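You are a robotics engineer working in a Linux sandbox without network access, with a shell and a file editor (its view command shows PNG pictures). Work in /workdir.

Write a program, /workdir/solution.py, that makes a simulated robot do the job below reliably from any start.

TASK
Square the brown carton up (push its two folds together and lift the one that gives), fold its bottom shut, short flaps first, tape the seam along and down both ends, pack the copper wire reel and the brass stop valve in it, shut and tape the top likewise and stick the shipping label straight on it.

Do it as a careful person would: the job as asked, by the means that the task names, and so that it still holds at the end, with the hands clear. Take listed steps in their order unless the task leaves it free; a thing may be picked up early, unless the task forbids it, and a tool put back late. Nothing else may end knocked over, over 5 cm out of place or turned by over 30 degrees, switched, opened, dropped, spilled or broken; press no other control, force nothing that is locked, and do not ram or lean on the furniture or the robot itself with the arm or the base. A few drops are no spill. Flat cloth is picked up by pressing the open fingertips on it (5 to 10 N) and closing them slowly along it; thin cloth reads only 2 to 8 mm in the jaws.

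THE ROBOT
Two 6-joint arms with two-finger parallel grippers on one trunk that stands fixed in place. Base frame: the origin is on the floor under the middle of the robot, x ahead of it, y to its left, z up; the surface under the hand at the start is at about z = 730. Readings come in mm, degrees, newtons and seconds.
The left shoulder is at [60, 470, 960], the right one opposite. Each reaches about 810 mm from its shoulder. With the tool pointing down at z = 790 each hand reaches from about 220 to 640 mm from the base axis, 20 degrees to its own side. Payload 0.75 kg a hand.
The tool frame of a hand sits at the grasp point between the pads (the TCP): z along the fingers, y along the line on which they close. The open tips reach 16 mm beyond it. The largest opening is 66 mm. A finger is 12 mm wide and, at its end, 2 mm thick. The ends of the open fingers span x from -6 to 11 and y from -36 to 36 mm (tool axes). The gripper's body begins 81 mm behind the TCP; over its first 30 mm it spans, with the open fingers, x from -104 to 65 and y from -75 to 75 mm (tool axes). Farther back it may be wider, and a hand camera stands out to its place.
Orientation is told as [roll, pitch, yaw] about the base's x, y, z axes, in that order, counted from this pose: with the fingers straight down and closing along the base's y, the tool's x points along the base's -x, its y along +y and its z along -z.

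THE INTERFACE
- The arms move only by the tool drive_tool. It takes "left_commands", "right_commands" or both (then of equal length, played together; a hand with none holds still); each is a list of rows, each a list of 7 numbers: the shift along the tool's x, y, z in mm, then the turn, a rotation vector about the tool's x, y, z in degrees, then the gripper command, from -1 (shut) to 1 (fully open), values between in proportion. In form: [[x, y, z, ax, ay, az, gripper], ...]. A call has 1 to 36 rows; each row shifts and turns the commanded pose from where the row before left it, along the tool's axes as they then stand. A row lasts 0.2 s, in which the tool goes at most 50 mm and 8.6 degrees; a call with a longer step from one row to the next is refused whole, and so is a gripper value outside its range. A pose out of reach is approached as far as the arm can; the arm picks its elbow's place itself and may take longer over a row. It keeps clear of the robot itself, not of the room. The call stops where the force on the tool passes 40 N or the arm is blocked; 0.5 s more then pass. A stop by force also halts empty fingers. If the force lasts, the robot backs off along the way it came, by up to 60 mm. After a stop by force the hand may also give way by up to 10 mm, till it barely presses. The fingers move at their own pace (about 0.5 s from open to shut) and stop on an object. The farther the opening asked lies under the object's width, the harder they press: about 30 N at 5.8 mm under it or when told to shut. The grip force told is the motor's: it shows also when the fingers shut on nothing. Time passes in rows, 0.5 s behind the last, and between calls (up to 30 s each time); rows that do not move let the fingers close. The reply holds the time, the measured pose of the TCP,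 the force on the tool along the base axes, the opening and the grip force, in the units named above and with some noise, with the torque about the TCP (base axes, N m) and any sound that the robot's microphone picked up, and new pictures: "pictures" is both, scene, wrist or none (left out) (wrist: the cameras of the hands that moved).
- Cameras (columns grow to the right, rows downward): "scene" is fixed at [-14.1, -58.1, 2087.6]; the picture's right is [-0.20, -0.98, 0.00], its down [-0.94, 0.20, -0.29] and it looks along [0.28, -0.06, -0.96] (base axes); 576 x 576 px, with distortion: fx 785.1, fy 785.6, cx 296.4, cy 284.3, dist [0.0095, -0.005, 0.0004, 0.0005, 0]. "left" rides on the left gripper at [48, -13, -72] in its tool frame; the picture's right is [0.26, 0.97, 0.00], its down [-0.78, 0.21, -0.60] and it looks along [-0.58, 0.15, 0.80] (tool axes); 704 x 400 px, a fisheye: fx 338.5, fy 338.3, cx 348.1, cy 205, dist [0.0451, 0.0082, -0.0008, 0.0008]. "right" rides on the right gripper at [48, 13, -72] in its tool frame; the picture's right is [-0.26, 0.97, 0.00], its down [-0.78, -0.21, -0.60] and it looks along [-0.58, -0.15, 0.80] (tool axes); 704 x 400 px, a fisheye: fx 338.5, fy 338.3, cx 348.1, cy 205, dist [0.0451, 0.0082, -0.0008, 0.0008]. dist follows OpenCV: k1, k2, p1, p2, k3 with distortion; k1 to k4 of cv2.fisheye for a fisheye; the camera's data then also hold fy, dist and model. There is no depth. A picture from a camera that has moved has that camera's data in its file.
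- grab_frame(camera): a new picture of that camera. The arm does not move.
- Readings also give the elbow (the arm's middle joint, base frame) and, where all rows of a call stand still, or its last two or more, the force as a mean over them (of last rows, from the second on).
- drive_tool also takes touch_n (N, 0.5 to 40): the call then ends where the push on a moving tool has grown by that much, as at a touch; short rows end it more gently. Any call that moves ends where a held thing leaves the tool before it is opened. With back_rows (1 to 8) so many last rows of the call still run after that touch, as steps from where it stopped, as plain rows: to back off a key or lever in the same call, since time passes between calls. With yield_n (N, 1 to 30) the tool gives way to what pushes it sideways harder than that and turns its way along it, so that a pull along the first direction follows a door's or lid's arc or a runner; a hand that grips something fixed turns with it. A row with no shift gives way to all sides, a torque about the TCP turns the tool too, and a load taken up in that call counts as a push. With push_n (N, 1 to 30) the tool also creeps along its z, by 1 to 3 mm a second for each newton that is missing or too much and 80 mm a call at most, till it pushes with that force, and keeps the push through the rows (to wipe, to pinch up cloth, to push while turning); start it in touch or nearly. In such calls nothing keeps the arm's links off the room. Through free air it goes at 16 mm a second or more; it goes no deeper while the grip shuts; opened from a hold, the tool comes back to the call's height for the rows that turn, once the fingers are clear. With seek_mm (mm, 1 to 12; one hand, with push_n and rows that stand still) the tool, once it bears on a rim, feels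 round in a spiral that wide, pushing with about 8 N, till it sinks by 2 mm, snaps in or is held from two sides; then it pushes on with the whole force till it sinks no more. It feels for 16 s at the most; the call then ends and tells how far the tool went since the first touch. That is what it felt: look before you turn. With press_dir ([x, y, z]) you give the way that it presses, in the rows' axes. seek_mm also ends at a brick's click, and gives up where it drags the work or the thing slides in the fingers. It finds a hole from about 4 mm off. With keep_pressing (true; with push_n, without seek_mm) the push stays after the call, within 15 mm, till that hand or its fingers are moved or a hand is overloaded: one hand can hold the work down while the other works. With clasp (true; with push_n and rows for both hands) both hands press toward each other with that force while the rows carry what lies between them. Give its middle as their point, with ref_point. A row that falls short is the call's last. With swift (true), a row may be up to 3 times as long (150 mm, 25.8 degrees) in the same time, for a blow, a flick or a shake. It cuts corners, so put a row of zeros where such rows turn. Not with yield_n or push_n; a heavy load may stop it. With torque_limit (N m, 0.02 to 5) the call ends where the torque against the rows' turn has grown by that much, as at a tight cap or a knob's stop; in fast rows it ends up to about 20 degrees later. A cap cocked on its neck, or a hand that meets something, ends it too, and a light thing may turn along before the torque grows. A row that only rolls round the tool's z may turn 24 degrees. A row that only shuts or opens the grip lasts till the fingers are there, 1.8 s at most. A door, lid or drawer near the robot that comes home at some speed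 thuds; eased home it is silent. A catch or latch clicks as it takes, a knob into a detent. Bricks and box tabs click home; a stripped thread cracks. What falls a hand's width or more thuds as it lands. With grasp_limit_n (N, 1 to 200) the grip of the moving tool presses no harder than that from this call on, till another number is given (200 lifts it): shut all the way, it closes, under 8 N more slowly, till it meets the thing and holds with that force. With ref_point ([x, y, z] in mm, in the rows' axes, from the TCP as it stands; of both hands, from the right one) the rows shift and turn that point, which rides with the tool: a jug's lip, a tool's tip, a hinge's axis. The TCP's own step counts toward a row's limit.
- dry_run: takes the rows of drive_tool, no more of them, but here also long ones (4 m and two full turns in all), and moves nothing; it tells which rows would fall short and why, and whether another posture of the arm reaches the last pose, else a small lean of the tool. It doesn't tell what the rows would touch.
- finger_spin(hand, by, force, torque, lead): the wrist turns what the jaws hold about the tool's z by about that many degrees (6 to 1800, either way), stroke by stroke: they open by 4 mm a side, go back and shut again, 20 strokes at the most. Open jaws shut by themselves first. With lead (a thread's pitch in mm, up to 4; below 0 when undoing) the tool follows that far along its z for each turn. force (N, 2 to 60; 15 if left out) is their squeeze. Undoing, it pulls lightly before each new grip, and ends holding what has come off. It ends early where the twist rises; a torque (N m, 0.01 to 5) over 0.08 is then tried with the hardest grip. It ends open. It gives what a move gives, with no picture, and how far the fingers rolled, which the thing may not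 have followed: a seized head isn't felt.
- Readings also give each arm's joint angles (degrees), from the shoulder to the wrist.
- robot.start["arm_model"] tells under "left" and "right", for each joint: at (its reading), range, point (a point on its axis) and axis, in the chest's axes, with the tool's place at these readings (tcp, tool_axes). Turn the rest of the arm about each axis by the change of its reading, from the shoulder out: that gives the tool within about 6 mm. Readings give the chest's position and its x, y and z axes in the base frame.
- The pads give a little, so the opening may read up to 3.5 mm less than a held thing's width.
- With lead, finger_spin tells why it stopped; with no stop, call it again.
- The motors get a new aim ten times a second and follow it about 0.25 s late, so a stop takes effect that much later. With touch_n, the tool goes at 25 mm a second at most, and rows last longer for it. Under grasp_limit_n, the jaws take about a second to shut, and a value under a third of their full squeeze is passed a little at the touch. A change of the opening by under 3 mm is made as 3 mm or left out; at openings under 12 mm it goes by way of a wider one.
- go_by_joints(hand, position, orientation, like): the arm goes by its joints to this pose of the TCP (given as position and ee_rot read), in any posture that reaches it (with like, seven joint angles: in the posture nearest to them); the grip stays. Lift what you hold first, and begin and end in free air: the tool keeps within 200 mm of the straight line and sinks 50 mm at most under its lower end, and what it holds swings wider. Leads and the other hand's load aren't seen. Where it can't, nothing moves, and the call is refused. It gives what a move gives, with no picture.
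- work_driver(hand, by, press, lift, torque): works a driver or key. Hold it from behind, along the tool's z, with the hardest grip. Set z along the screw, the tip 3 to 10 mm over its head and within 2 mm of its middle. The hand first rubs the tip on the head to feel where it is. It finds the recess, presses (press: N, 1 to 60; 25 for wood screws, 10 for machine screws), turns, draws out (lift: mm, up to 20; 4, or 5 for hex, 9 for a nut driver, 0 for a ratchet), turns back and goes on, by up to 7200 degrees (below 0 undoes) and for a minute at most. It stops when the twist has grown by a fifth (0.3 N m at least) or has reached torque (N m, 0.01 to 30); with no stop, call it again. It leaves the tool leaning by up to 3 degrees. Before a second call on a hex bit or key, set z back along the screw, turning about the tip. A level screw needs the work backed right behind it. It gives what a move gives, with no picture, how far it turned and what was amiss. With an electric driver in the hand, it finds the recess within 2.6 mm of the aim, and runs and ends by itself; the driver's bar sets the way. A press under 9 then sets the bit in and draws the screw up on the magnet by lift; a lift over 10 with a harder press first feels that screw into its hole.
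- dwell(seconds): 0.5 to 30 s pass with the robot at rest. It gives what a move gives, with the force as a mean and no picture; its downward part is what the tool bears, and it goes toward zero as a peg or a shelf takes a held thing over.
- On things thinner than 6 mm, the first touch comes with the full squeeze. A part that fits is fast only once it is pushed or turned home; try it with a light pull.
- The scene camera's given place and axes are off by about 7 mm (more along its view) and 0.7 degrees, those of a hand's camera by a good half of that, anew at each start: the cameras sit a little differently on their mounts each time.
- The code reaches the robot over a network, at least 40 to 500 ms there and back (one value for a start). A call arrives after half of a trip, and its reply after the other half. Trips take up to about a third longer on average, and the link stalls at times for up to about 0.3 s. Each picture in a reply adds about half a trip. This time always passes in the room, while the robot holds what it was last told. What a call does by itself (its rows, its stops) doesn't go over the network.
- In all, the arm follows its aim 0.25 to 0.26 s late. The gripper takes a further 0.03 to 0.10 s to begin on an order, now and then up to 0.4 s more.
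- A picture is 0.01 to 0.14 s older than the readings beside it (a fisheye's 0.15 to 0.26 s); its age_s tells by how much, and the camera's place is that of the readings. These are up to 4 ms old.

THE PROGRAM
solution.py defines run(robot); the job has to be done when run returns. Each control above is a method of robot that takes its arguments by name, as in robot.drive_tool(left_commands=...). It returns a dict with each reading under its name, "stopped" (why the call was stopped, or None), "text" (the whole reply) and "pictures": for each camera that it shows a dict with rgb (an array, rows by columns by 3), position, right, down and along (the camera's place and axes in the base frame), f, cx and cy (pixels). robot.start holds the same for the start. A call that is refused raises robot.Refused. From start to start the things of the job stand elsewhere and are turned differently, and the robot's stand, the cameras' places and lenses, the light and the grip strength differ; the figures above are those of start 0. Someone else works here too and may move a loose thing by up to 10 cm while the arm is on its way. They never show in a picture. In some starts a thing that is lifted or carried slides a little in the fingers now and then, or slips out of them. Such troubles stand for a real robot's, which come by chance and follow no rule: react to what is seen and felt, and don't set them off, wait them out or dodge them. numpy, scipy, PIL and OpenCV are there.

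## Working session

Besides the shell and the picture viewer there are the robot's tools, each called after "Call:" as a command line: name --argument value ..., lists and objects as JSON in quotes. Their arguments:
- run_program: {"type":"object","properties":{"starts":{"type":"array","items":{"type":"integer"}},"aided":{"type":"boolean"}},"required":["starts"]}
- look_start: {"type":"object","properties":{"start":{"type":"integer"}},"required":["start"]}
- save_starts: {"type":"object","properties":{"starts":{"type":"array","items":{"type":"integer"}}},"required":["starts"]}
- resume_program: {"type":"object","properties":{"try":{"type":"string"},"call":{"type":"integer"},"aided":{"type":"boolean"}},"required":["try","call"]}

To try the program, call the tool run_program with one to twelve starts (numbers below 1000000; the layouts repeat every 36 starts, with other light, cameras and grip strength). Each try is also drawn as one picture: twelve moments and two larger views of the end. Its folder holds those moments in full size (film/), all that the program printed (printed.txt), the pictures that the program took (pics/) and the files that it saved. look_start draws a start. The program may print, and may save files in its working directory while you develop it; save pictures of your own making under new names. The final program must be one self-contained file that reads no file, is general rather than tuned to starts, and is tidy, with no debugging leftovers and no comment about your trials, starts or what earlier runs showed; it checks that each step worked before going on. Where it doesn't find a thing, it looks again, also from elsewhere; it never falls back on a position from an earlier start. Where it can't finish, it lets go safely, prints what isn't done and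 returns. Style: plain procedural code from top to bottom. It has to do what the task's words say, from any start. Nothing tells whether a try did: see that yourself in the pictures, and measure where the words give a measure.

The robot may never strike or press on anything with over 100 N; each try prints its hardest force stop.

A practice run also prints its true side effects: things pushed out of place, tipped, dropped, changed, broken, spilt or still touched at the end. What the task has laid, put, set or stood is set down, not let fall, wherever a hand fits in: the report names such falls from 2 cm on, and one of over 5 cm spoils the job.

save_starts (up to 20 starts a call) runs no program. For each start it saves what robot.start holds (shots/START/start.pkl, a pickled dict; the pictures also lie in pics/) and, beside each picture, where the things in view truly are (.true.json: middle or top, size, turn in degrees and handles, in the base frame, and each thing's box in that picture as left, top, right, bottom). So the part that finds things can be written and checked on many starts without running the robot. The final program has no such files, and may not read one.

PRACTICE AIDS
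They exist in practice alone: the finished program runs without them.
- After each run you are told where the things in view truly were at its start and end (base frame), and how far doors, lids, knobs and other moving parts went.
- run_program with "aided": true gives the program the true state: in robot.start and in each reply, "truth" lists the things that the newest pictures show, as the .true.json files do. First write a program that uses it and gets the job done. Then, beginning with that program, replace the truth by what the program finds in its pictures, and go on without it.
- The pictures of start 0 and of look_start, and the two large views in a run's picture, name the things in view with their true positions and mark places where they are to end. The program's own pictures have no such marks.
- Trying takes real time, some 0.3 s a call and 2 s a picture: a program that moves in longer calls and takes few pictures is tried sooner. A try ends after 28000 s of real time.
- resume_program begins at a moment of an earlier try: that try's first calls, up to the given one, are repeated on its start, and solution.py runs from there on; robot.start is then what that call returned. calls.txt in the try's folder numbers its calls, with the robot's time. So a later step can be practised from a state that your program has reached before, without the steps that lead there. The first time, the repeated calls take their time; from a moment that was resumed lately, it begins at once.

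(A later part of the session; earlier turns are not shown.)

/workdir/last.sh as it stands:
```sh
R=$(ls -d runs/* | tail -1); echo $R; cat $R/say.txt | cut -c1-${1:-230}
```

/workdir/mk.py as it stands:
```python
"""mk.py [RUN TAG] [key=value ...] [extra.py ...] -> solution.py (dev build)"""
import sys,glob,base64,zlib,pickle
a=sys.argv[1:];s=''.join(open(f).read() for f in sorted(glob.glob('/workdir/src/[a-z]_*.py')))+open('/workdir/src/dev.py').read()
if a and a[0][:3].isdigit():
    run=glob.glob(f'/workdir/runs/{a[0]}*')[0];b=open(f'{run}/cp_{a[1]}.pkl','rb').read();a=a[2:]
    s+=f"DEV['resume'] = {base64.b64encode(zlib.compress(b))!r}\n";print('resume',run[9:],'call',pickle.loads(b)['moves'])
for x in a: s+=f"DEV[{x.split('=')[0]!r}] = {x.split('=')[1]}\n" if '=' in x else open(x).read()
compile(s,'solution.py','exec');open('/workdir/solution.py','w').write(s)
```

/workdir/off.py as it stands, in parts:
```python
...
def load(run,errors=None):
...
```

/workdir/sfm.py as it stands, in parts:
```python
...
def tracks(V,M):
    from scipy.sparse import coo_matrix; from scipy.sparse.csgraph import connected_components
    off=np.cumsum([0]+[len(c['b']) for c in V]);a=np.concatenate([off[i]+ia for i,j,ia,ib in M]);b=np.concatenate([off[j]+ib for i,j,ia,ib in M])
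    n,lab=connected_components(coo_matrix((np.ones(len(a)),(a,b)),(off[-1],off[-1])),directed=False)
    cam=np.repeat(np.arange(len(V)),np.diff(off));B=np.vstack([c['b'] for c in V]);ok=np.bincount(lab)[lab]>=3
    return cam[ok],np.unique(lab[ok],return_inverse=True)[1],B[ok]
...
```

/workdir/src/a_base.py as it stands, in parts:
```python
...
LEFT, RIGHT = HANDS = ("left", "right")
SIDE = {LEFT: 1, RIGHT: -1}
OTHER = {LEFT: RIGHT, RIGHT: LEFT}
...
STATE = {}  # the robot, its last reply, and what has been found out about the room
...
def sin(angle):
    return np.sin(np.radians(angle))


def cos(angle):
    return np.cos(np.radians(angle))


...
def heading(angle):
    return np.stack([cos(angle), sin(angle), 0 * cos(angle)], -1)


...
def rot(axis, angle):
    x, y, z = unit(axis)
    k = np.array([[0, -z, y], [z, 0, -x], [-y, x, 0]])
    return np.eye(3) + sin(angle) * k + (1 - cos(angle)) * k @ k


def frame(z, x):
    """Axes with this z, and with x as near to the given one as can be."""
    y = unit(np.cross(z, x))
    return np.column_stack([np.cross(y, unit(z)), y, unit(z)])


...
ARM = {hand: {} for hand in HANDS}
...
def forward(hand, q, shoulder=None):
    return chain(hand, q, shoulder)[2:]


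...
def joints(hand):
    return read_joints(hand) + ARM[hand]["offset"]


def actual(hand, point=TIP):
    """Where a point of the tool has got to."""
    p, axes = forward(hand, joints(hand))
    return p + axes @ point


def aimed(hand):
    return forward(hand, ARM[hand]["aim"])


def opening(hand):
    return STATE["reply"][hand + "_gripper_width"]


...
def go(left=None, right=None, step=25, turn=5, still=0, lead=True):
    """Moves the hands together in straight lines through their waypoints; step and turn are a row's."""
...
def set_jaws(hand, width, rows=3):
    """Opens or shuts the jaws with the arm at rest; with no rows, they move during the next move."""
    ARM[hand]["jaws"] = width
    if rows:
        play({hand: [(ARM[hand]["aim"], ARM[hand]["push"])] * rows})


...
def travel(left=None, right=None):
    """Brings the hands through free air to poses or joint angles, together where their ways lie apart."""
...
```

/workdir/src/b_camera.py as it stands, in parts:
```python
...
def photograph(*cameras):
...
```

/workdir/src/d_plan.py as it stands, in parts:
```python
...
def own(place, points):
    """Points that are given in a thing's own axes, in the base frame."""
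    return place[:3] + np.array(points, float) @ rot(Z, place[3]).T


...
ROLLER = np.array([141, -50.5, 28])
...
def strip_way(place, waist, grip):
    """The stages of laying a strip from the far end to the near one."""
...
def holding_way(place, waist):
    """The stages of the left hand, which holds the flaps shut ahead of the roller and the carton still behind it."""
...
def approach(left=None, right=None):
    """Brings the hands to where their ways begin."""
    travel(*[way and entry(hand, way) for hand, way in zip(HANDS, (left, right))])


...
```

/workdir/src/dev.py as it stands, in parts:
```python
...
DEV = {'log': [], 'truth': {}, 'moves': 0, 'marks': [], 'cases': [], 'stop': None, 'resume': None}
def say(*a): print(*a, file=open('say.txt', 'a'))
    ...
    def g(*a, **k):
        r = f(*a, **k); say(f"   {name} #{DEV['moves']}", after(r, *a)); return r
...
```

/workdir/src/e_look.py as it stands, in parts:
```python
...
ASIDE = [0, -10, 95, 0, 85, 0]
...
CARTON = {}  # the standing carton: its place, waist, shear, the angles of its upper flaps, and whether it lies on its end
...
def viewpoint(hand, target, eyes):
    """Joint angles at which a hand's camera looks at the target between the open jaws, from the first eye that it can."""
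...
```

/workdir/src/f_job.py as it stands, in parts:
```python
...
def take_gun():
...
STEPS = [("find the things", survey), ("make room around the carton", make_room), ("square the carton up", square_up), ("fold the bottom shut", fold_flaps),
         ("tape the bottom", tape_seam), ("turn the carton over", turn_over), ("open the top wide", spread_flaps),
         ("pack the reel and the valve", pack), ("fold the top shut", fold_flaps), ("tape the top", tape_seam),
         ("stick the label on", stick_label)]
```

View /workdir/runs/064_start1/film.png

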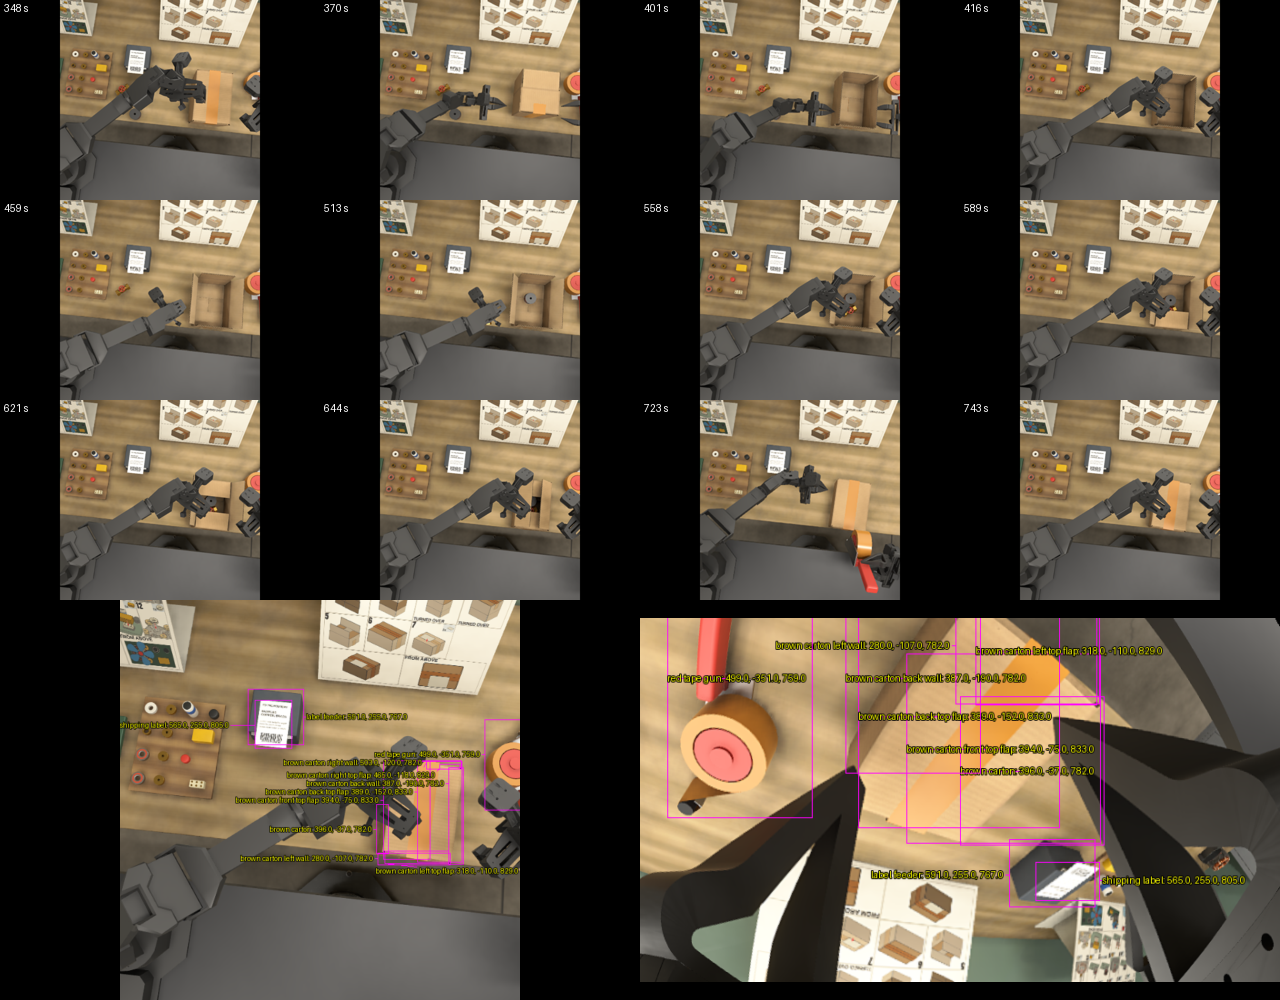

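```bash
cd /workdir && ls runs/064_start1/pics | grep -v json | tail -8; sed -n '120,140p' runs/064_start1/calls.txt | cut -c1-150; ls runs/064_start1/film; cat mont.py | head -30
```

```text
284_scene.png
289_left.png
290_right.png
291_scene.png
294_right.png
320_left.png
321_right.png
322_scene.png
120 316.1 s drive_tool
121 318.1 s drive_tool
122 320.4 s drive_tool
123 325.3 s drive_tool
124 328.7 s drive_tool
125 333.5 s drive_tool
126 337.0 s drive_tool
127 341.0 s drive_tool
128 342.5 s drive_tool
129 343.9 s drive_tool
130 347.7 s drive_tool
131 347.9 s grab_frame
132 348.1 s grab_frame
133 348.3 s grab_frame
134 354.5 s drive_tool
135 356.2 s drive_tool
136 358.7 s drive_tool
137 365.2 s drive_tool
138 369.6 s drive_tool
139 376.6 s drive_tool
140 376.8 s grab_frame
00_348s.png
01_370s.png
02_401s.png
03_416s.png
04_459s.png
05_513s.png
06_558s.png
07_589s.png
08_621s.png
09_644s.png
10_723s.png
11_743s.png
import sys
from PIL import Image, ImageDraw
def mont(files,out,cols=2,scale=1,rot=False,crop=None):
    ims=[Image.open(f).convert('RGB') for f in files]
    if crop: ims=[i.crop(crop) for i in ims]
    ims=[i.rotate(180) if (rot and i.size[0]==704) else i for i in ims]
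    ims=[i.resize((int(i.size[0]*scale),int(i.size[1]*scale)),Image.LANCZOS) for i in ims]
    w=max(i.size[0] for i in ims);h=max(i.size[1] for i in ims)
    W=Image.new('RGB',(w*cols,h*((len(ims)+cols-1)//cols)))
    for k,i in enumerate(ims):
        ImageDraw.Draw(i).text((3,3),files[k].split('/')[-1],fill=(0,255,255))
        W.paste(i,((k%cols)*w,(k//cols)*h))
    W.save(out)
if __name__=='__main__':
    import argparse
    a=argparse.ArgumentParser();a.add_argument('f',nargs='+');a.add_argument('-o',default='v/m.png');a.add_argument('-c',type=int,default=2);a.add_argument('-s',type=float,default=1);a.add_argument('-r',action='store_true');a.add_argument('-k',default=None)
    a=a.parse_args();mont(a.f,a.o,a.c,a.s,a.r,tuple(map(int,a.k.split(','))) if a.k else None)
```

```bash
cd /workdir && python3 mont.py runs/064_start1/pics/320_left.png runs/064_start1/pics/321_right.png runs/064_start1/pics/322_scene.png runs/064_start1/film/10_723s.png -c 2; sed -n '254,268p' runs/064_start1/calls.txt
```

```text
254 661.3 s drive_tool
255 664.4 s drive_tool
256 670.2 s drive_tool
257 673.5 s drive_tool
258 676.1 s drive_tool
259 684.1 s drive_tool
260 691.4 s drive_tool
261 694.8 s drive_tool
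262 700.3 s drive_tool
263 704.4 s drive_tool
264 712.3 s drive_tool
265 714.4 s drive_tool
266 720.0 s drive_tool
267 723.3 s drive_tool
268 728.0 s drive_tool
```

View /workdir/v/m.png

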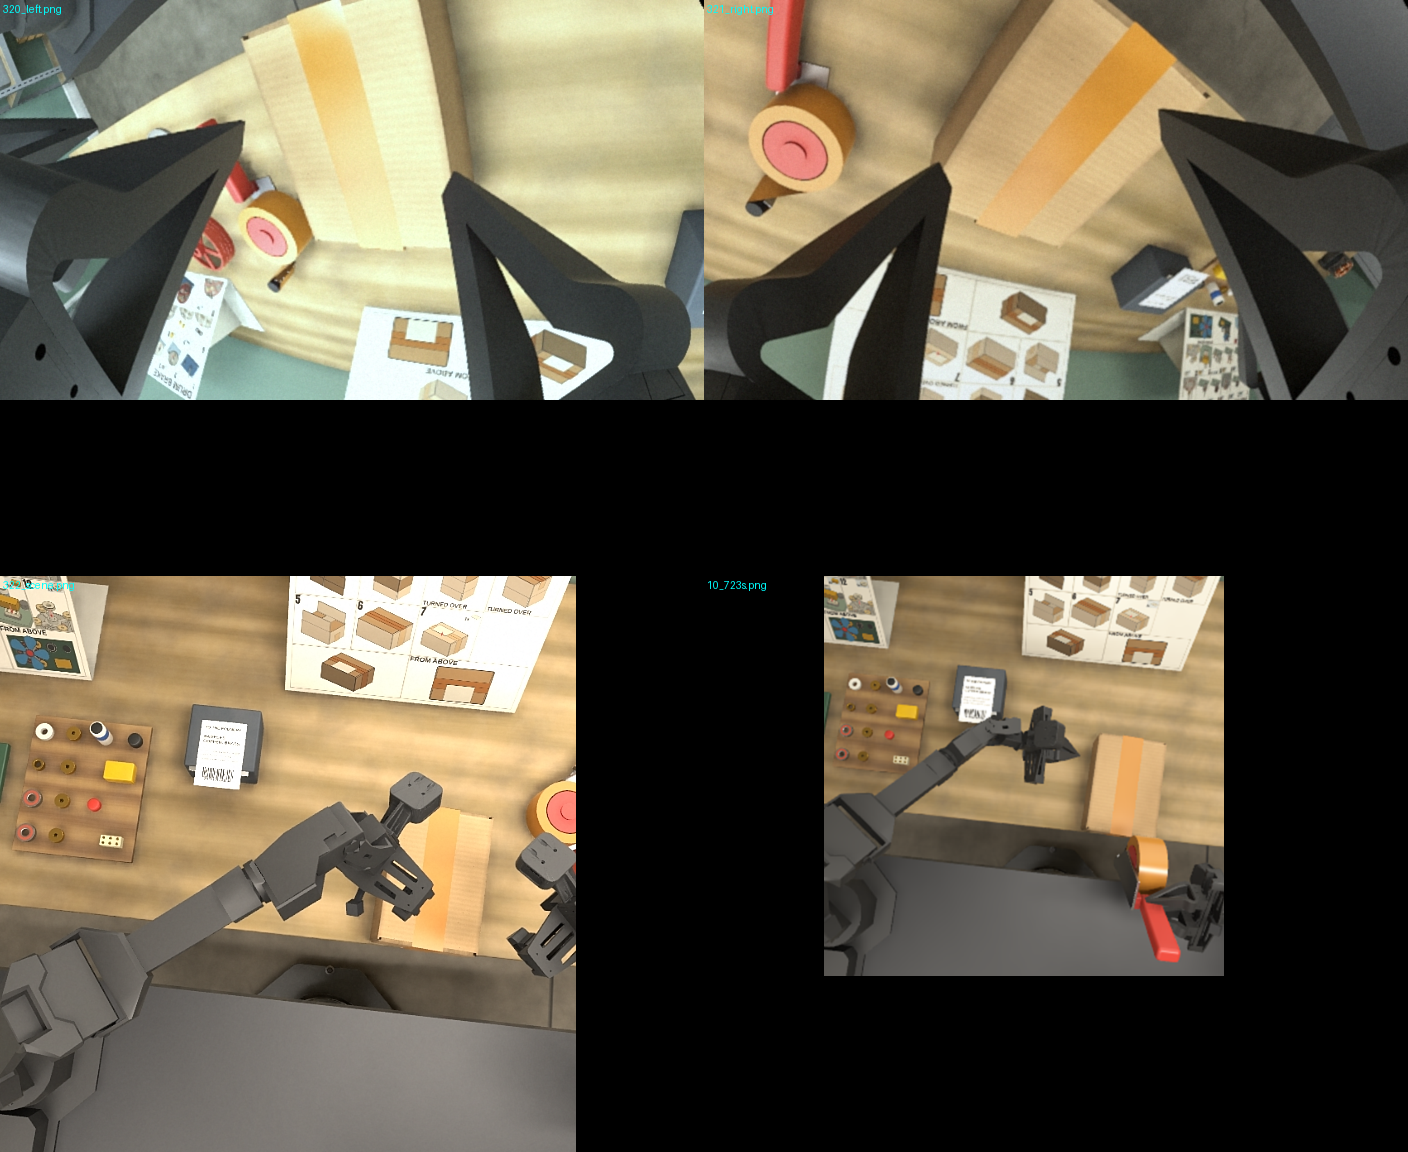

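```bash
cd /workdir && grep -n "rip\|snap" runs/061_start1/say.txt | cut -c1-100; cat > x3.py <<'E'
def ends():
    c = CARTON
    for s in (1, -1):
        for hand in (RIGHT,):
            target = own(c['place'], [s * 114, 0, c['waist'] + 20])
            eyes = [rot(Z, c['place'][3]) @ np.array([s * dx, SIDE[hand] * dy, dz]) for dx, dy, dz in ((90, 120, 130), (70, 150, 160), (60, 200, 200), (50, 260, 220))]
            set_jaws(hand, 66, 0)
            travel(**{hand: viewpoint(hand, target, eyes), OTHER[hand]: ASIDE})
            photograph(hand)
STEPS[10] = ('x', ends)
E
python3 mk.py 064 10 x3.py; python3 tl.py 064 257 267 2>&1 | head -30; cat tl.py
```

```text
31:   #115 t287.9  rip 
32:   #116 t295.0  rip, rip, rip, rip, rip 
33:   #118 t304.0  rip, rip, rip, rip 
34:   #120 t316.1  rip 
35:   #121 t318.1  rip 
36:   #122 t320.4  snap 
37:   lay_strip #124 w 0.0 22.7
resume runs/064_start1 call 276
#257 t674 | l [ 331. -134.  840.] d[-4. -0.  0.] F[  0.   0. -14.] w0 | r [ 557. -122.  869.] d[-2.  3.  4.] F[0. 0. 0.] w22
#258 t676 | l [ 331. -134.  840.] d[-4. -0.  0.] F[  0.   0. -14.] w0 | r [ 525. -122.  782.] d[-4.  2.  2.] F[0. 0. 0.] w22
#259 t684 | l [ 331. -135.  840.] d[-4. -1.  0.] F[  0.   0. -14.] w0 | r [ 502. -123.  853.] d[4. 1. 2.] F[0. 0. 0.] w22
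#260 t691 | l [ 333. -133.  840.] d[-1.  1.  0.] F[  0.   0. -14.] w0 | r [ 424. -124.  846.] d[-0. -2. -1.] F[ 0.  0. -7.] w22
#261 t695 | l [377. -32. 868.] d[ 1. -0.  3.] F[0. 0. 0.] w0 | r [ 423. -124.  846.] d[-1. -2. -1.] F[ 0.  0. -7.] w22
#262 t700 | l [377. -32. 868.] d[ 1. -1.  3.] F[0. 0. 0.] w0 | r [ 296. -122.  845.] d[ 1. -2. -2.] F[ 0.  0. -7.] w22
#263 t704 | l [ 424. -124.  840.] d[-0. -1.  0.] F[  0.   0. -14.] w0 | r [ 295. -122.  845.] d[ 0. -2. -2.] F[ 0.  0. -7.] w22
#264 t712 | l [ 424. -124.  840.] d[-0. -1.  0.] F[  0.   0. -14.] w0 | r [ 277. -121.  805.] d[ 9. -1.  2.] F[ 6. -0.  0.] w23
#265 t714 | l [ 424. -124.  840.] d[-0. -1.  0.] F[  0.   0. -14.] w0 | r [ 278. -121.  782.] d[10. -1.  2.] F[ 6. -0.  0.] w23
#266 t720 | l [ 424. -124.  840.] d[-0. -1.  0.] F[  0.   0. -14.] w0 | r [ 234. -117.  885.] d[-1.  2. -0.] F[0. 0. 0.] w23
#267 t723 | l [428.   9. 919.] d[ 2.  1. -1.] F[0. 0. 0.] w0 | r [ 234. -116.  886.] d[-1.  3.  1.] F[0. 0. 0.] w23
"""tl.py RUN A B [x y z]: actual and aimed place of each arm's point over calls A..B"""
exec(open('/workdir/off.py').read())
run=glob.glob(f'/workdir/runs/{sys.argv[1]}*')[0];D=pickle.load(open(run+'/log.pkl','rb'));reset()
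cps=sorted(pickle.load(open(f,'rb'))['moves'] for f in glob.glob(run+'/cp_*.pkl'));first=cps[0] if cps and cps[0]>2 else 0
np.set_printoptions(precision=0)
for i,r in enumerate(D['log']):
    n=i+first
    if not int(sys.argv[2])<=n<=int(sys.argv[3]) or r['control'] in('grab_frame','start'): continue
    STATE['reply']=r;o=f"#{n} t{r['time_s']:.0f}"
    for h in HANDS:
        ARM[h].update(r['arm'][h]);pt=np.array(sys.argv[4:7],float) if len(sys.argv)>4 else ARM[h]['point'];p,R=aimed(h);a=actual(h,pt)
        o+=f" | {h[0]} {a} d{a-p-R@pt} F{ARM[h]['push']} w{opening(h):.0f}"
    print(o)
```

Call:
resume_program --try "runs/064_start1" --call 276 --aided true

```text
start 1: the program ran to its end; ended at 752 s after 4 calls; force stops 0; side effects: none; picture: runs/065_start1/film.png
truly, at the start (base frame, mm): brown carton middle [470.0, 20.0, 732.0], turned -90.0 degrees; copper wire reel middle [317.0, 237.0, 749.0], turned 128.0 degrees; brown carton inside top [425.0, 20.0, 808.0], turned -90.0 degrees; brass stop valve middle [433.0, 316.0, 750.0], turned -51.0 degrees; shipping label middle [565.0, 255.0, 805.0], turned -90.0 degrees; brown carton front bottom flap middle [381.0, 20.0, 732.0], turned to 0.0 degrees (shut 90.0, open 0.0); brown carton left bottom flap middle [385.0, 55.0, 738.0], turned to 0.0 degrees (shut 90.0, open 0.0); brown carton back bottom flap middle [381.0, -130.0, 741.0], turned to 0.0 degrees (shut 90.0, open 0.0); brown carton left wall middle [470.0, 55.0, 738.0], turned to 2.0 degrees (shut 90.0, open 0.0); brown carton back wall middle [470.0, -130.0, 741.0], turned to 178.0 degrees (shut 90.0, open 0.0); terminal block middle [407.0, 433.0, 748.0], turned -90.0 degrees; terminal cover middle [531.0,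 436.0, 751.0], turned -90.0 degrees; brown carton left top flap middle [555.0, 55.0, 738.0], turned to 0.0 degrees (shut 90.0, open 0.0); brown carton front top flap middle [559.0, 20.0, 732.0], turned to 0.0 degrees (shut 90.0, open 0.0); shaft cap middle [469.0, 475.0, 746.0], turned -90.0 degrees; label feeder middle [591.0, 255.0, 767.0], turned -90.0 degrees
truly, at the end (base frame, mm): brown carton middle [396.0, -37.0, 782.0], turned -3.0 degrees; copper wire reel middle [416.0, -117.0, 755.0], turned -38.0 degrees; brass stop valve middle [367.0, -117.0, 756.0], turned -64.0 degrees; shipping label middle [565.0, 255.0, 805.0], turned -90.0 degrees; brown carton left top flap middle [318.0, -110.0, 829.0], turned to 90.1 degrees (shut 90.0, open 0.0); brown carton left wall middle [280.0, -107.0, 782.0], turned to 90.0 degrees (shut 90.0, open 0.0); brown carton back top flap middle [389.0, -152.0, 833.0], turned to 90.3 degrees (shut 90.0, open 0.0); brown carton left bottom flap middle [318.0, -110.0, 735.0], turned to 89.7 degrees (shut 90.0, open 0.0); brown carton back wall middle [387.0, -190.0, 782.0], turned to 90.0 degrees (shut 90.0, open 0.0); brown carton front top flap middle [394.0, -75.0, 833.0], turned to 90.1 degrees (shut 90.0, open 0.0); brown carton back bottom flap middle [389.0, -152.0, 732.0], turned to 90.0 degrees (shut 90.0, open 0.0); brown carton front bottom flap middle [394.0, -75.0, 732.0], turned to 90.0 degrees (shut 90.0, open 0.0); brown carton right top flap middle [465.0, -118.0, 829.0], turned to 90.3 degrees (shut 90.0, open 0.0); brown carton right bottom flap middle [465.0, -118.0, 735.0], turned to 89.7 degrees (shut 90.0, open 0.0); brown carton right wall middle [503.0, -120.0, 782.0], turned to 90.0 degrees (shut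 90.0, open 0.0); terminal block middle [407.0, 433.0, 748.0], turned -90.0 degrees
truly, parts that move: brown carton front bottom flap turns from 90 (shut) to 0 (open) degrees: 0 at the start, 0 to 90.3 on the way, 90 at the end; brown carton left bottom flap turns from 90 (shut) to 0 (open) degrees: 0 at the start, 0 to 90.1 on the way, 89.7 at the end; brown carton back bottom flap turns from 90 (shut) to 0 (open) degrees: 0 at the start, 0 to 90.3 on the way, 90 at the end; brown carton left wall turns from 90 (shut) to 0 (open) degrees: 2 at the start, 2 to 90 on the way, 90 at the end; brown carton back wall turns from 90 (shut) to 0 (open) degrees: 178 at the start, 90 to 178 on the way, 90 at the end; brown carton left top flap turns from 90 (shut) to 0 (open) degrees: 0 at the start, 0 to 90.1 on the way, 90.1 at the end; brown carton front top flap turns from 90 (shut) to 0 (open) degrees: 0 at the start, -49.5 to 90.7 on the way, 90.1 at the end; brown carton right bottom flap turns from 90 (shut) to 0 (open) degrees: 90 at the start, 89.7 to 90 on the way, 89.7 at the end
```

```bash
cd /workdir && ./last.sh; python3 mont.py $(ls runs/065_start1/pics/*.png | tail -2) -c 2
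```

```text
runs/065_start1
== 10 call 276 t743.0
== 11 call 280 t751.7
```

View /workdir/v/m.png

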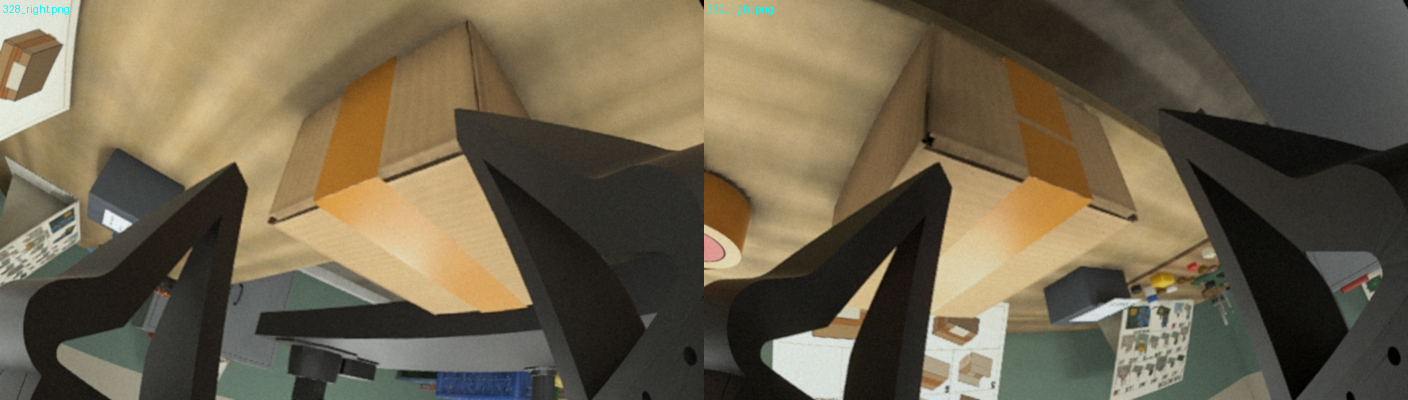

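```bash
cd /workdir && python3 - <<'E'
import pickle
D=pickle.load(open('runs/064_start1/log.pkl','rb'))
print(D['truth']['red tape gun'])
for r in D['log'][125:135]:
    print(r['time_s'], r.get('heard'), [l for l in r['text'].split('\n') if 'heard' in l or 'sound' in l][:2])
print(D['log'][126]['text'][:1500])
E
```

```text
{'name': 'red tape gun', 'centre': [499.0, -351.0, 759.0], 'size': [307.0, 125.0, 58.0], 'yaw': 6.0, 'tilt': 0, 'foot_top_z': [730.0, 788.0], 'handles': [[407.0, -378.0, 759.0]], 't': 742.3}
676.1 None []
684.1 rip, snap, rip ['heard: rip, snap, rip']
691.4 rip, rip, rip, rip, rip ['heard: rip, rip, rip, rip, rip']
694.8 None []
700.3 rip, rip, rip, rip ['heard: rip, rip, rip, rip']
704.4 None []
712.3 rip ['heard: rip']
714.4 snap, rip ['heard: snap, rip']
720.0 snap ['heard: snap']
723.3 None []
time_s: 684.1
left_position: [327.9, -123.0, 847.9]
left_ee_rot: [4.5, -58.9, -96.7]
left_force: [-2.7, 0.4, 19.5]
left_ft_torque: [-0.14, -0.01, 0.13]
left_gripper_width: 0.0
left_gripper_force: 24.2
left_joint angles: [57.1, 46.2, 0.0, 79.2, 88.8, 29.0, -110.8]
left_elbow: [200.0, 254.0, 1125.0]
right_position: [453.5, -125.8, 1022.7]
right_ee_rot: [89.2, 66.7, -1.6]
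right_force: [9.1, 3.7, -6.8]
right_ft_torque: [-0.02, 0.02, 0.1]
right_gripper_width: 21.7
right_gripper_force: 33.1
right_joint angles: [20.3, 24.7, 0.0, 103.1, 103.2, 73.2, 26.9]
right_elbow: [227.8, -407.9, 1208.0]
right joints allow a turn about the tool's z of: [140.0, -200.0]
chest position: [-0.2, -0.1, 960.0]
chest axes: [[1.0, 0.0, 0.0002], [0.0, 1.0, -0.0001], [-0.0002, 0.0001, 1.0]]
heard: rip, snap, rip
```

```bash
cd /workdir && cat > x4.py <<'E'
def roller():
    c = CARTON; top = own(c['place'], (c['waist'] + 52.5) * Z)
    p, R = aimed(RIGHT); a = actual(RIGHT, ARM[RIGHT]['point'])
    G = forward(RIGHT, joints(RIGHT))[1] @ STATE['grip'][1]; g = G[:, 0] @ rot(Z, c['place'][3])
    f = lambda v: ((v - top) @ rot(Z, c['place'][3]) * [-1, 1, 1]).round(1).tolist()
    return f"{f(a)} aim {f(p + R @ ARM[RIGHT]['point'])} lean {np.degrees(np.arctan2(g[0], -g[2])):.1f} F{ARM[RIGHT]['push']} w{opening(RIGHT)}"
_play = play
def play(tracks, lead=True):
    n = DEV.get('chunk')
    if not n or RIGHT not in tracks: return _play(tracks, lead)
    for k in range(0, len(tracks[RIGHT]), n):
        _play({h: t[k:k + n] for h, t in tracks.items()}, lead); say(f"#{DEV['moves']}", roller())
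def s9():
    travel(left=ASIDE); take_gun(); photograph(RIGHT)
def s10():
    grip = STATE["grip"]
    strip, holding = strip_way(CARTON["place"], CARTON["waist"], grip), holding_way(CARTON["place"], CARTON["waist"])
    ARM[RIGHT]["point"] = grip[0] + grip[1] @ ROLLER
    set_jaws(LEFT, 0, 0)
    approach(sum(holding, []), sum(strip, []))
    go(left=holding[0][1:], step=8)
    go(right=strip[0][1:], step=10)
    photograph(RIGHT)
def s11():
    grip = STATE["grip"]
    strip, holding = strip_way(CARTON["place"], CARTON["waist"], grip), holding_way(CARTON["place"], CARTON["waist"])
    DEV['chunk'] = 2
    go(right=strip[1][:6], step=4, turn=3)
    photograph(RIGHT)
STEPS[9:] = [('', s9), ('', s10), ('', s11)]
E
python3 mk.py 064 9 x4.py
```

```text
resume runs/064_start1 call 247
```

Call:
resume_program --try "runs/064_start1" --call 247 --aided true

```text
start 1: the program ran to its end; ended at 693 s after 29 calls; force stops 0; side effects: carton back top is still touched; carton gun is still touched; carton front top is still touched; picture: runs/066_start1/film.png
truly, at the start (base frame, mm): brown carton middle [470.0, 20.0, 732.0], turned -90.0 degrees; copper wire reel middle [317.0, 237.0, 749.0], turned 128.0 degrees; brown carton inside top [425.0, 20.0, 808.0], turned -90.0 degrees; brass stop valve middle [433.0, 316.0, 750.0], turned -51.0 degrees; shipping label middle [565.0, 255.0, 805.0], turned -90.0 degrees; brown carton front bottom flap middle [381.0, 20.0, 732.0], turned to 0.0 degrees (shut 90.0, open 0.0); brown carton left bottom flap middle [385.0, 55.0, 738.0], turned to 0.0 degrees (shut 90.0, open 0.0); brown carton back bottom flap middle [381.0, -130.0, 741.0], turned to 0.0 degrees (shut 90.0, open 0.0); brown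 carton left wall middle [470.0, 55.0, 738.0], turned to 2.0 degrees (shut 90.0, open 0.0); brown carton back wall middle [470.0, -130.0, 741.0], turned to 178.0 degrees (shut 90.0, open 0.0); terminal block middle [407.0, 433.0, 748.0], turned -90.0 degrees; terminal cover middle [531.0, 436.0, 751.0], turned -90.0 degrees; brown carton left top flap middle [555.0, 55.0, 738.0], turned to 0.0 degrees (shut 90.0, open 0.0); brown carton front top flap middle [559.0, 20.0, 732.0], turned to 0.0 degrees (shut 90.0, open 0.0); shaft cap middle [469.0, 475.0, 746.0], turned -90.0 degrees; label feeder middle [591.0, 255.0, 767.0], turned -90.0 degrees
truly, at the end (base frame, mm): brown carton middle [396.0, -38.0, 782.0], turned -3.0 degrees; copper wire reel middle [417.0, -117.0, 755.0], turned -38.0 degrees; brass stop valve middle [367.0, -116.0, 756.0], turned -64.0 degrees; shipping label middle [565.0, 255.0, 805.0], turned -90.0 degrees; brown carton left top flap middle [318.0, -111.0, 828.0], turned to 91.9 degrees (shut 90.0, open 0.0); red tape gun middle [511.0, -124.0, 1000.0], turned 2.0 degrees; brown carton back top flap middle [390.0, -153.0, 833.0], turned to 90.5 degrees (shut 90.0, open 0.0); brown carton front top flap middle [394.0, -76.0, 837.0], turned to 84.4 degrees (shut 90.0, open 0.0); brown carton left wall middle [280.0, -109.0, 782.0], turned to 90.0 degrees (shut 90.0, open 0.0); brown carton back wall middle [388.0, -191.0, 782.0], turned to 90.0 degrees (shut 90.0, open 0.0); brown carton left bottom flap middle [318.0, -111.0, 735.0], turned to 89.7 degrees (shut 90.0, open 0.0); brown carton back bottom flap middle [390.0, -153.0, 732.0], turned to 90.0 degrees (shut 90.0, open 0.0); brown carton right top flap middle [466.0, -118.0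, 828.0], turned to 91.9 degrees (shut 90.0, open 0.0); brown carton front bottom flap middle [394.0, -76.0, 732.0], turned to 90.0 degrees (shut 90.0, open 0.0); brown carton right bottom flap middle [466.0, -118.0, 735.0], turned to 89.7 degrees (shut 90.0, open 0.0); brown carton right wall middle [504.0, -120.0, 782.0], turned to 90.0 degrees (shut 90.0, open 0.0)
truly, parts that move: brown carton front bottom flap turns from 90 (shut) to 0 (open) degrees: 0 at the start, 0 to 90.3 on the way, 90 at the end; brown carton left bottom flap turns from 90 (shut) to 0 (open) degrees: 0 at the start, 0 to 90.1 on the way, 89.7 at the end; brown carton back bottom flap turns from 90 (shut) to 0 (open) degrees: 0 at the start, 0 to 90.3 on the way, 90 at the end; brown carton left wall turns from 90 (shut) to 0 (open) degrees: 2 at the start, 2 to 90 on the way, 90 at the end; brown carton back wall turns from 90 (shut) to 0 (open) degrees: 178 at the start, 90 to 178 on the way, 90 at the end; brown carton left top flap turns from 90 (shut) to 0 (open) degrees: 0 at the start, 0 to 91.9 on the way, 91.9 at the end; brown carton front top flap turns from 90 (shut) to 0 (open) degrees: 0 at the start, -49.5 to 90.7 on the way, 84.4 at the end; brown carton right bottom flap turns from 90 (shut) to 0 (open) degrees: 90 at the start, 89.7 to 90 on the way, 89.7 at the end
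```

```bash
cd /workdir && ./last.sh; python3 mont.py $(ls runs/066_start1/pics/*.png | tail -3) runs/066_start1/film/11*.png -c 2
```

```text
runs/066_start1
== 9 call 247 t644.0
   spot gun [ 496. -354.    5.] err [0.8, 1.2, 0.2] sc 0.67
   take_gun #255 w 66.0 21.7
== 10 call 256 t664.3
== 11 call 260 t676.3
#261 [-122.3, 3.1, -56.3] aim [-129.3, -0.0, -55.0] lean 9.0 F[-3.  0.  0.] w21.7
   #262 t678.6  rip 
#262 [-118.7, 2.3, -55.0] aim [-126.5, -0.0, -55.0] lean 8.7 F[-5.  0.  0.] w21.7
   #263 t679.7  snap, rip 
#263 [-118.3, 2.3, -49.2] aim [-126.5, 0.0, -47.5] lean 9.0 F[-5.  0.  0.] w21.7
#264 [-118.1, 2.5, -41.7] aim [-126.5, -0.0, -40.0] lean 9.5 F[-5.  0.  0.] w21.7
#265 [-118.0, 2.4, -34.4] aim [-126.5, 0.0, -32.5] lean 9.7 F[-5.  0.  0.] w21.7
   #266 t682.9  rip 
#266 [-117.8, 2.7, -27.2] aim [-126.5, 0.0, -25.0] lean 10.0 F[-5.  0.  0.] w21.7
#267 [-118.0, 2.5, -19.0] aim [-126.5, -0.0, -17.5] lean 10.3 F[-5.  0.  0.] w21.7
#268 [-117.8, 2.1, -11.7] aim [-126.5, -0.0, -10.0] lean 10.6 F[-5.  0.  0.] w21.7
#269 [-117.8, 2.3, -5.1] aim [-126.8, 0.0, -4.0] lean 11.4 F[-3.  0.  0.] w21.7
#270 [-119.2, 2.4, -0.1] aim [-127.0, -0.0, 2.0] lean 12.3 F[-1.  0.  0.] w21.7
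#271 [-121.3, 1.5, 6.2] aim [-125.5, -0.0, 6.4] lean 14.6 F[-0.  0.  0.] w21.7
#272 [-121.5, 0.7, 13.0] aim [-124.0, -0.0, 11.0] lean 16.3 F[0. 0. 0.] w21.7
#273 [-119.5, 0.9, 12.1] aim [-120.8, -0.0, 12.9] lean 17.6 F[0. 0. 0.] w21.7
#274 [-117.1, 1.7, 15.1] aim [-117.6, -0.0, 15.0] lean 18.8 F[0. 0. 0.] w21.7
#275 [-114.0, 2.2, 15.9] aim [-116.0, -0.0, 16.0] lean 19.4 F[0. 0. 0.] w21.7
== 12 call 276 t692.4
```

View /workdir/v/m.png

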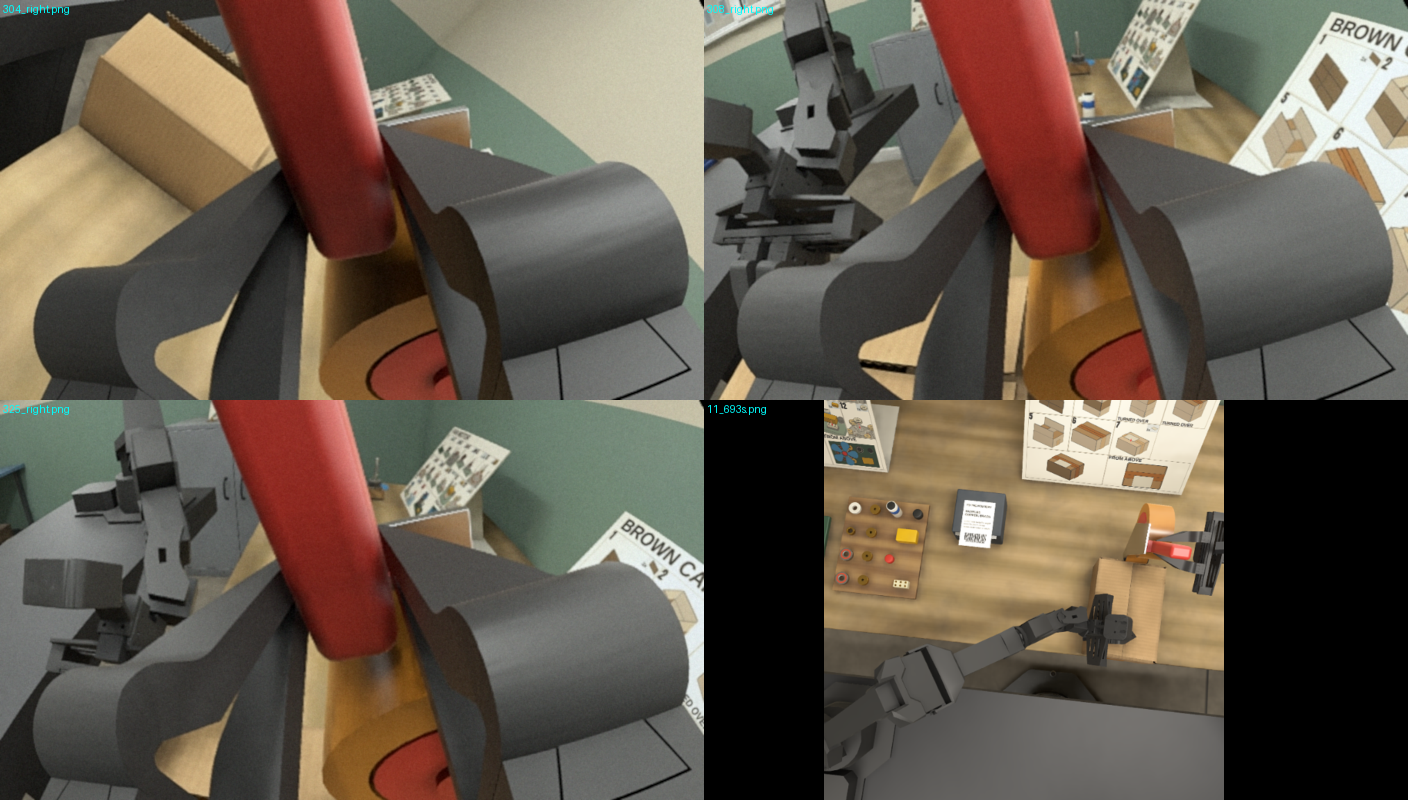

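```bash
cd /workdir && cat > x5.py <<'E'
def rw(rows, y=0):
    place, grip = CARTON['place'], STATE['grip']
    top, onward = own(place, [0, y, CARTON['waist'] + 52.5]), -heading(place[3])
    def waypoint(along, height, lean, push, press):
        axes = frame(np.cross(Z, onward), -cos(lean) * Z - sin(lean) * onward) @ grip[1].T
        return top + along * onward + height * Z - axes @ (grip[0] + grip[1] @ ROLLER), axes, push * onward - press * Z
    return [waypoint(*r) for r in rows]
def s11():
    for y, lean in ((45, 10), (-45, 10), (0, 10)):
        say('trial', y, lean)
        go(right=rw([(-135, -55, lean, 0, 0)], y), step=10)
        DEV['chunk'] = 2
        go(right=rw([(-126.5, -55, lean, 5, 0), (-126.5, -55, lean, 5, 0), (-126.5, -35, lean, 5, 0)], y), step=4)
        say(' back')
        go(right=rw([(-130, -35, lean, 0, 0), (-150, -35, lean, 0, 0), (-160, -60, lean, 0, 0)], y), step=6)
        DEV['chunk'] = 0
STEPS[11] = ('', s11)
E
python3 mk.py 066 11 x4.py x5.py
```

```text
resume runs/066_start1 call 260
```

Call:
resume_program --try "runs/066_start1" --call 260 --aided true

```text
start 1: the program ran to its end; ended at 717 s after 36 calls; force stops 0; side effects: carton back top is still touched; carton gun is still touched; carton front top is still touched; picture: runs/067_start1/film.png
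truly, at the start (base frame, mm): brown carton middle [470.0, 20.0, 732.0], turned -90.0 degrees; copper wire reel middle [317.0, 237.0, 749.0], turned 128.0 degrees; brown carton inside top [425.0, 20.0, 808.0], turned -90.0 degrees; brass stop valve middle [433.0, 316.0, 750.0], turned -51.0 degrees; shipping label middle [565.0, 255.0, 805.0], turned -90.0 degrees; brown carton front bottom flap middle [381.0, 20.0, 732.0], turned to 0.0 degrees (shut 90.0, open 0.0); brown carton left bottom flap middle [385.0, 55.0, 738.0], turned to 0.0 degrees (shut 90.0, open 0.0); brown carton back bottom flap middle [381.0, -130.0, 741.0], turned to 0.0 degrees (shut 90.0, open 0.0); brown carton left wall middle [470.0, 55.0, 738.0], turned to 2.0 degrees (shut 90.0, open 0.0); brown carton back wall middle [470.0, -130.0, 741.0], turned to 178.0 degrees (shut 90.0, open 0.0); terminal block middle [407.0, 433.0, 748.0], turned -90.0 degrees; terminal cover middle [531.0, 436.0, 751.0], turned -90.0 degrees; brown carton left top flap middle [555.0, 55.0, 738.0], turned to 0.0 degrees (shut 90.0, open 0.0); brown carton front top flap middle [559.0, 20.0, 732.0], turned to 0.0 degrees (shut 90.0, open 0.0); shaft cap middle [469.0, 475.0, 746.0], turned -90.0 degrees; label feeder middle [591.0, 255.0, 767.0], turned -90.0 degrees
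truly, at the end (base frame, mm): brown carton middle [396.0, -38.0, 782.0], turned -3.0 degrees; shipping label middle [565.0, 255.0, 805.0], turned -90.0 degrees; brown carton left top flap middle [318.0, -111.0, 828.0], turned to 91.9 degrees (shut 90.0, open 0.0); red tape gun middle [581.0, -125.0, 926.0], turned 3.0 degrees; brown carton back top flap middle [390.0, -153.0, 833.0], turned to 90.5 degrees (shut 90.0, open 0.0); brown carton front top flap middle [394.0, -76.0, 837.0], turned to 84.4 degrees (shut 90.0, open 0.0); brown carton left wall middle [280.0, -109.0, 782.0], turned to 90.0 degrees (shut 90.0, open 0.0); brown carton back wall middle [388.0, -191.0, 782.0], turned to 90.0 degrees (shut 90.0, open 0.0); brown carton left bottom flap middle [318.0, -111.0, 735.0], turned to 89.7 degrees (shut 90.0, open 0.0); brown carton right top flap middle [466.0, -118.0, 828.0], turned to 92.0 degrees (shut 90.0, open 0.0); brown carton right wall middle [504.0, -120.0, 782.0], turned to 90.0 degrees (shut 90.0, open 0.0); carton leaflet middle [819.0, -45.0, 863.0], turned -90.0 degrees; label feeder middle [591.0, 255.0, 767.0], turned -90.0 degrees
truly, parts that move: brown carton front bottom flap turns from 90 (shut) to 0 (open) degrees: 0 at the start, 0 to 90 on the way, 90 at the end; brown carton left bottom flap turns from 90 (shut) to 0 (open) degrees: 0 at the start, 0 to 89.7 on the way, 89.7 at the end; brown carton back bottom flap turns from 90 (shut) to 0 (open) degrees: 0 at the start, 0 to 90 on the way, 90 at the end; brown carton left wall turns from 90 (shut) to 0 (open) degrees: 2 at the start, 2 to 90 on the way, 90 at the end; brown carton back wall turns from 90 (shut) to 0 (open) degrees: 178 at the start, 90 to 178 on the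 way, 90 at the end; brown carton left top flap turns from 90 (shut) to 0 (open) degrees: 0 at the start, 0 to 91.9 on the way, 91.9 at the end; brown carton front top flap turns from 90 (shut) to 0 (open) degrees: 0 at the start, 0 to 84.4 on the way, 84.4 at the end; brown carton back top flap turns from 90 (shut) to 0 (open) degrees: 48.8 at the start, 48.8 to 90.5 on the way, 90.5 at the end
```

```bash
cd /workdir && ./last.sh
```

```text
runs/067_start1
== 11 call 260 t676.4
trial 45 10
#262 [-123.7, 47.6, -57.2] aim [-129.3, 45.0, -55.0] lean 9.1 F[-3.  0.  0.] w21.7
#263 [-120.8, 47.0, -55.8] aim [-126.5, 45.0, -55.0] lean 8.9 F[-5.  0.  0.] w21.7
#264 [-120.9, 47.4, -48.6] aim [-126.5, 45.0, -47.0] lean 9.2 F[-5.  0.  0.] w21.7
#265 [-120.4, 47.1, -40.5] aim [-126.5, 45.0, -39.0] lean 9.4 F[-5.  0.  0.] w21.7
#266 [-120.1, 46.7, -37.7] aim [-126.5, 45.0, -35.0] lean 9.4 F[-5.  0.  0.] w21.7
 back
#267 [-127.8, 46.4, -29.0] aim [-130.0, 45.0, -35.0] lean 9.5 F[0. 0. 0.] w21.7
#268 [-139.4, 45.5, -29.6] aim [-140.0, 45.0, -35.0] lean 10.0 F[0. 0. 0.] w21.7
#269 [-150.0, 45.0, -29.8] aim [-150.0, 45.0, -35.0] lean 9.9 F[0. 0. 0.] w21.7
#270 [-153.5, 45.5, -40.1] aim [-154.0, 45.0, -45.0] lean 9.8 F[0. 0. 0.] w21.7
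#271 [-157.0, 45.1, -50.5] aim [-158.0, 45.0, -55.0] lean 9.7 F[0. 0. 0.] w21.7
#272 [-158.4, 45.4, -55.3] aim [-160.0, 45.0, -60.0] lean 9.7 F[0. 0. 0.] w21.7
trial -45 10
#274 [-119.5, -40.1, -55.2] aim [-129.3, -45.0, -55.0] lean 8.2 F[-3.  0.  0.] w21.7
#275 [-118.1, -40.6, -54.3] aim [-126.5, -45.0, -55.0] lean 8.7 F[-5.  0.  0.] w21.7
#276 [-117.7, -41.5, -49.0] aim [-126.5, -45.0, -47.0] lean 9.0 F[-5.  0.  0.] w21.7
#277 [-117.9, -41.6, -42.2] aim [-126.5, -45.0, -39.0] lean 9.0 F[-5.  0.  0.] w21.7
#278 [-117.8, -41.6, -38.3] aim [-126.5, -45.0, -35.0] lean 9.0 F[-5.  0.  0.] w21.7
 back
#279 [-128.5, -45.6, -31.5] aim [-130.0, -45.0, -35.0] lean 9.7 F[0. 0. 0.] w21.7
#280 [-138.6, -43.9, -31.5] aim [-140.0, -45.0, -35.0] lean 9.9 F[0. 0. 0.] w21.7
#281 [-149.1, -44.2, -31.4] aim [-150.0, -45.0, -35.0] lean 9.9 F[0. 0. 0.] w21.7
#282 [-153.3, -43.1, -40.2] aim [-154.0, -45.0, -45.0] lean 9.8 F[0. 0. 0.] w21.7
#283 [-155.8, -44.5, -50.5] aim [-158.0, -45.0, -55.0] lean 9.8 F[0. 0. 0.] w21.7
#284 [-158.2, -44.0, -55.7] aim [-160.0, -45.0, -60.0] lean 9.8 F[0. 0. 0.] w21.7
trial 0 10
#286 [-121.2, 3.7, -54.9] aim [-129.3, -0.0, -55.0] lean 8.7 F[-3.  0.  0.] w21.7
   #287 t707.6  rip 
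#287 [-119.3, 3.5, -55.0] aim [-126.5, -0.0, -55.0] lean 8.9 F[-5.  0.  0.] w21.7
#288 [-118.9, 3.5, -48.6] aim [-126.5, -0.0, -47.0] lean 9.1 F[-5.  0.  0.] w21.7
   #289 t709.7  snap, rip 
#289 [-119.0, 3.0, -42.1] aim [-126.5, -0.0, -39.0] lean 9.2 F[-5.  0.  0.] w21.7
#290 [-118.8, 2.8, -38.2] aim [-126.5, -0.0, -35.0] lean 9.2 F[-5.  0.  0.] w21.7
 back
   #291 t711.6  rip 
#291 [-126.8, 1.1, -30.7] aim [-130.0, 0.0, -35.0] lean 9.4 F[0. 0. 0.] w21.7
#292 [-139.5, 0.9, -31.0] aim [-140.0, -0.0, -35.0] lean 9.8 F[0. 0. 0.] w21.7
#293 [-149.5, 1.1, -30.7] aim [-150.0, -0.0, -35.0] lean 9.8 F[0. 0. 0.] w21.7
#294 [-152.4, 1.1, -39.8] aim [-154.0, -0.0, -45.0] lean 9.9 F[0. 0. 0.] w21.7
   #295 t716.0  snap 
#295 [-157.4, 1.4, -49.0] aim [-158.0, -0.0, -55.0] lean 9.9 F[0. 0. 0.] w21.7
#296 [-159.6, 1.4, -54.6] aim [-160.0, -0.0, -60.0] lean 9.9 F[0. 0. 0.] w21.7
== 12 call 296 t716.8
```

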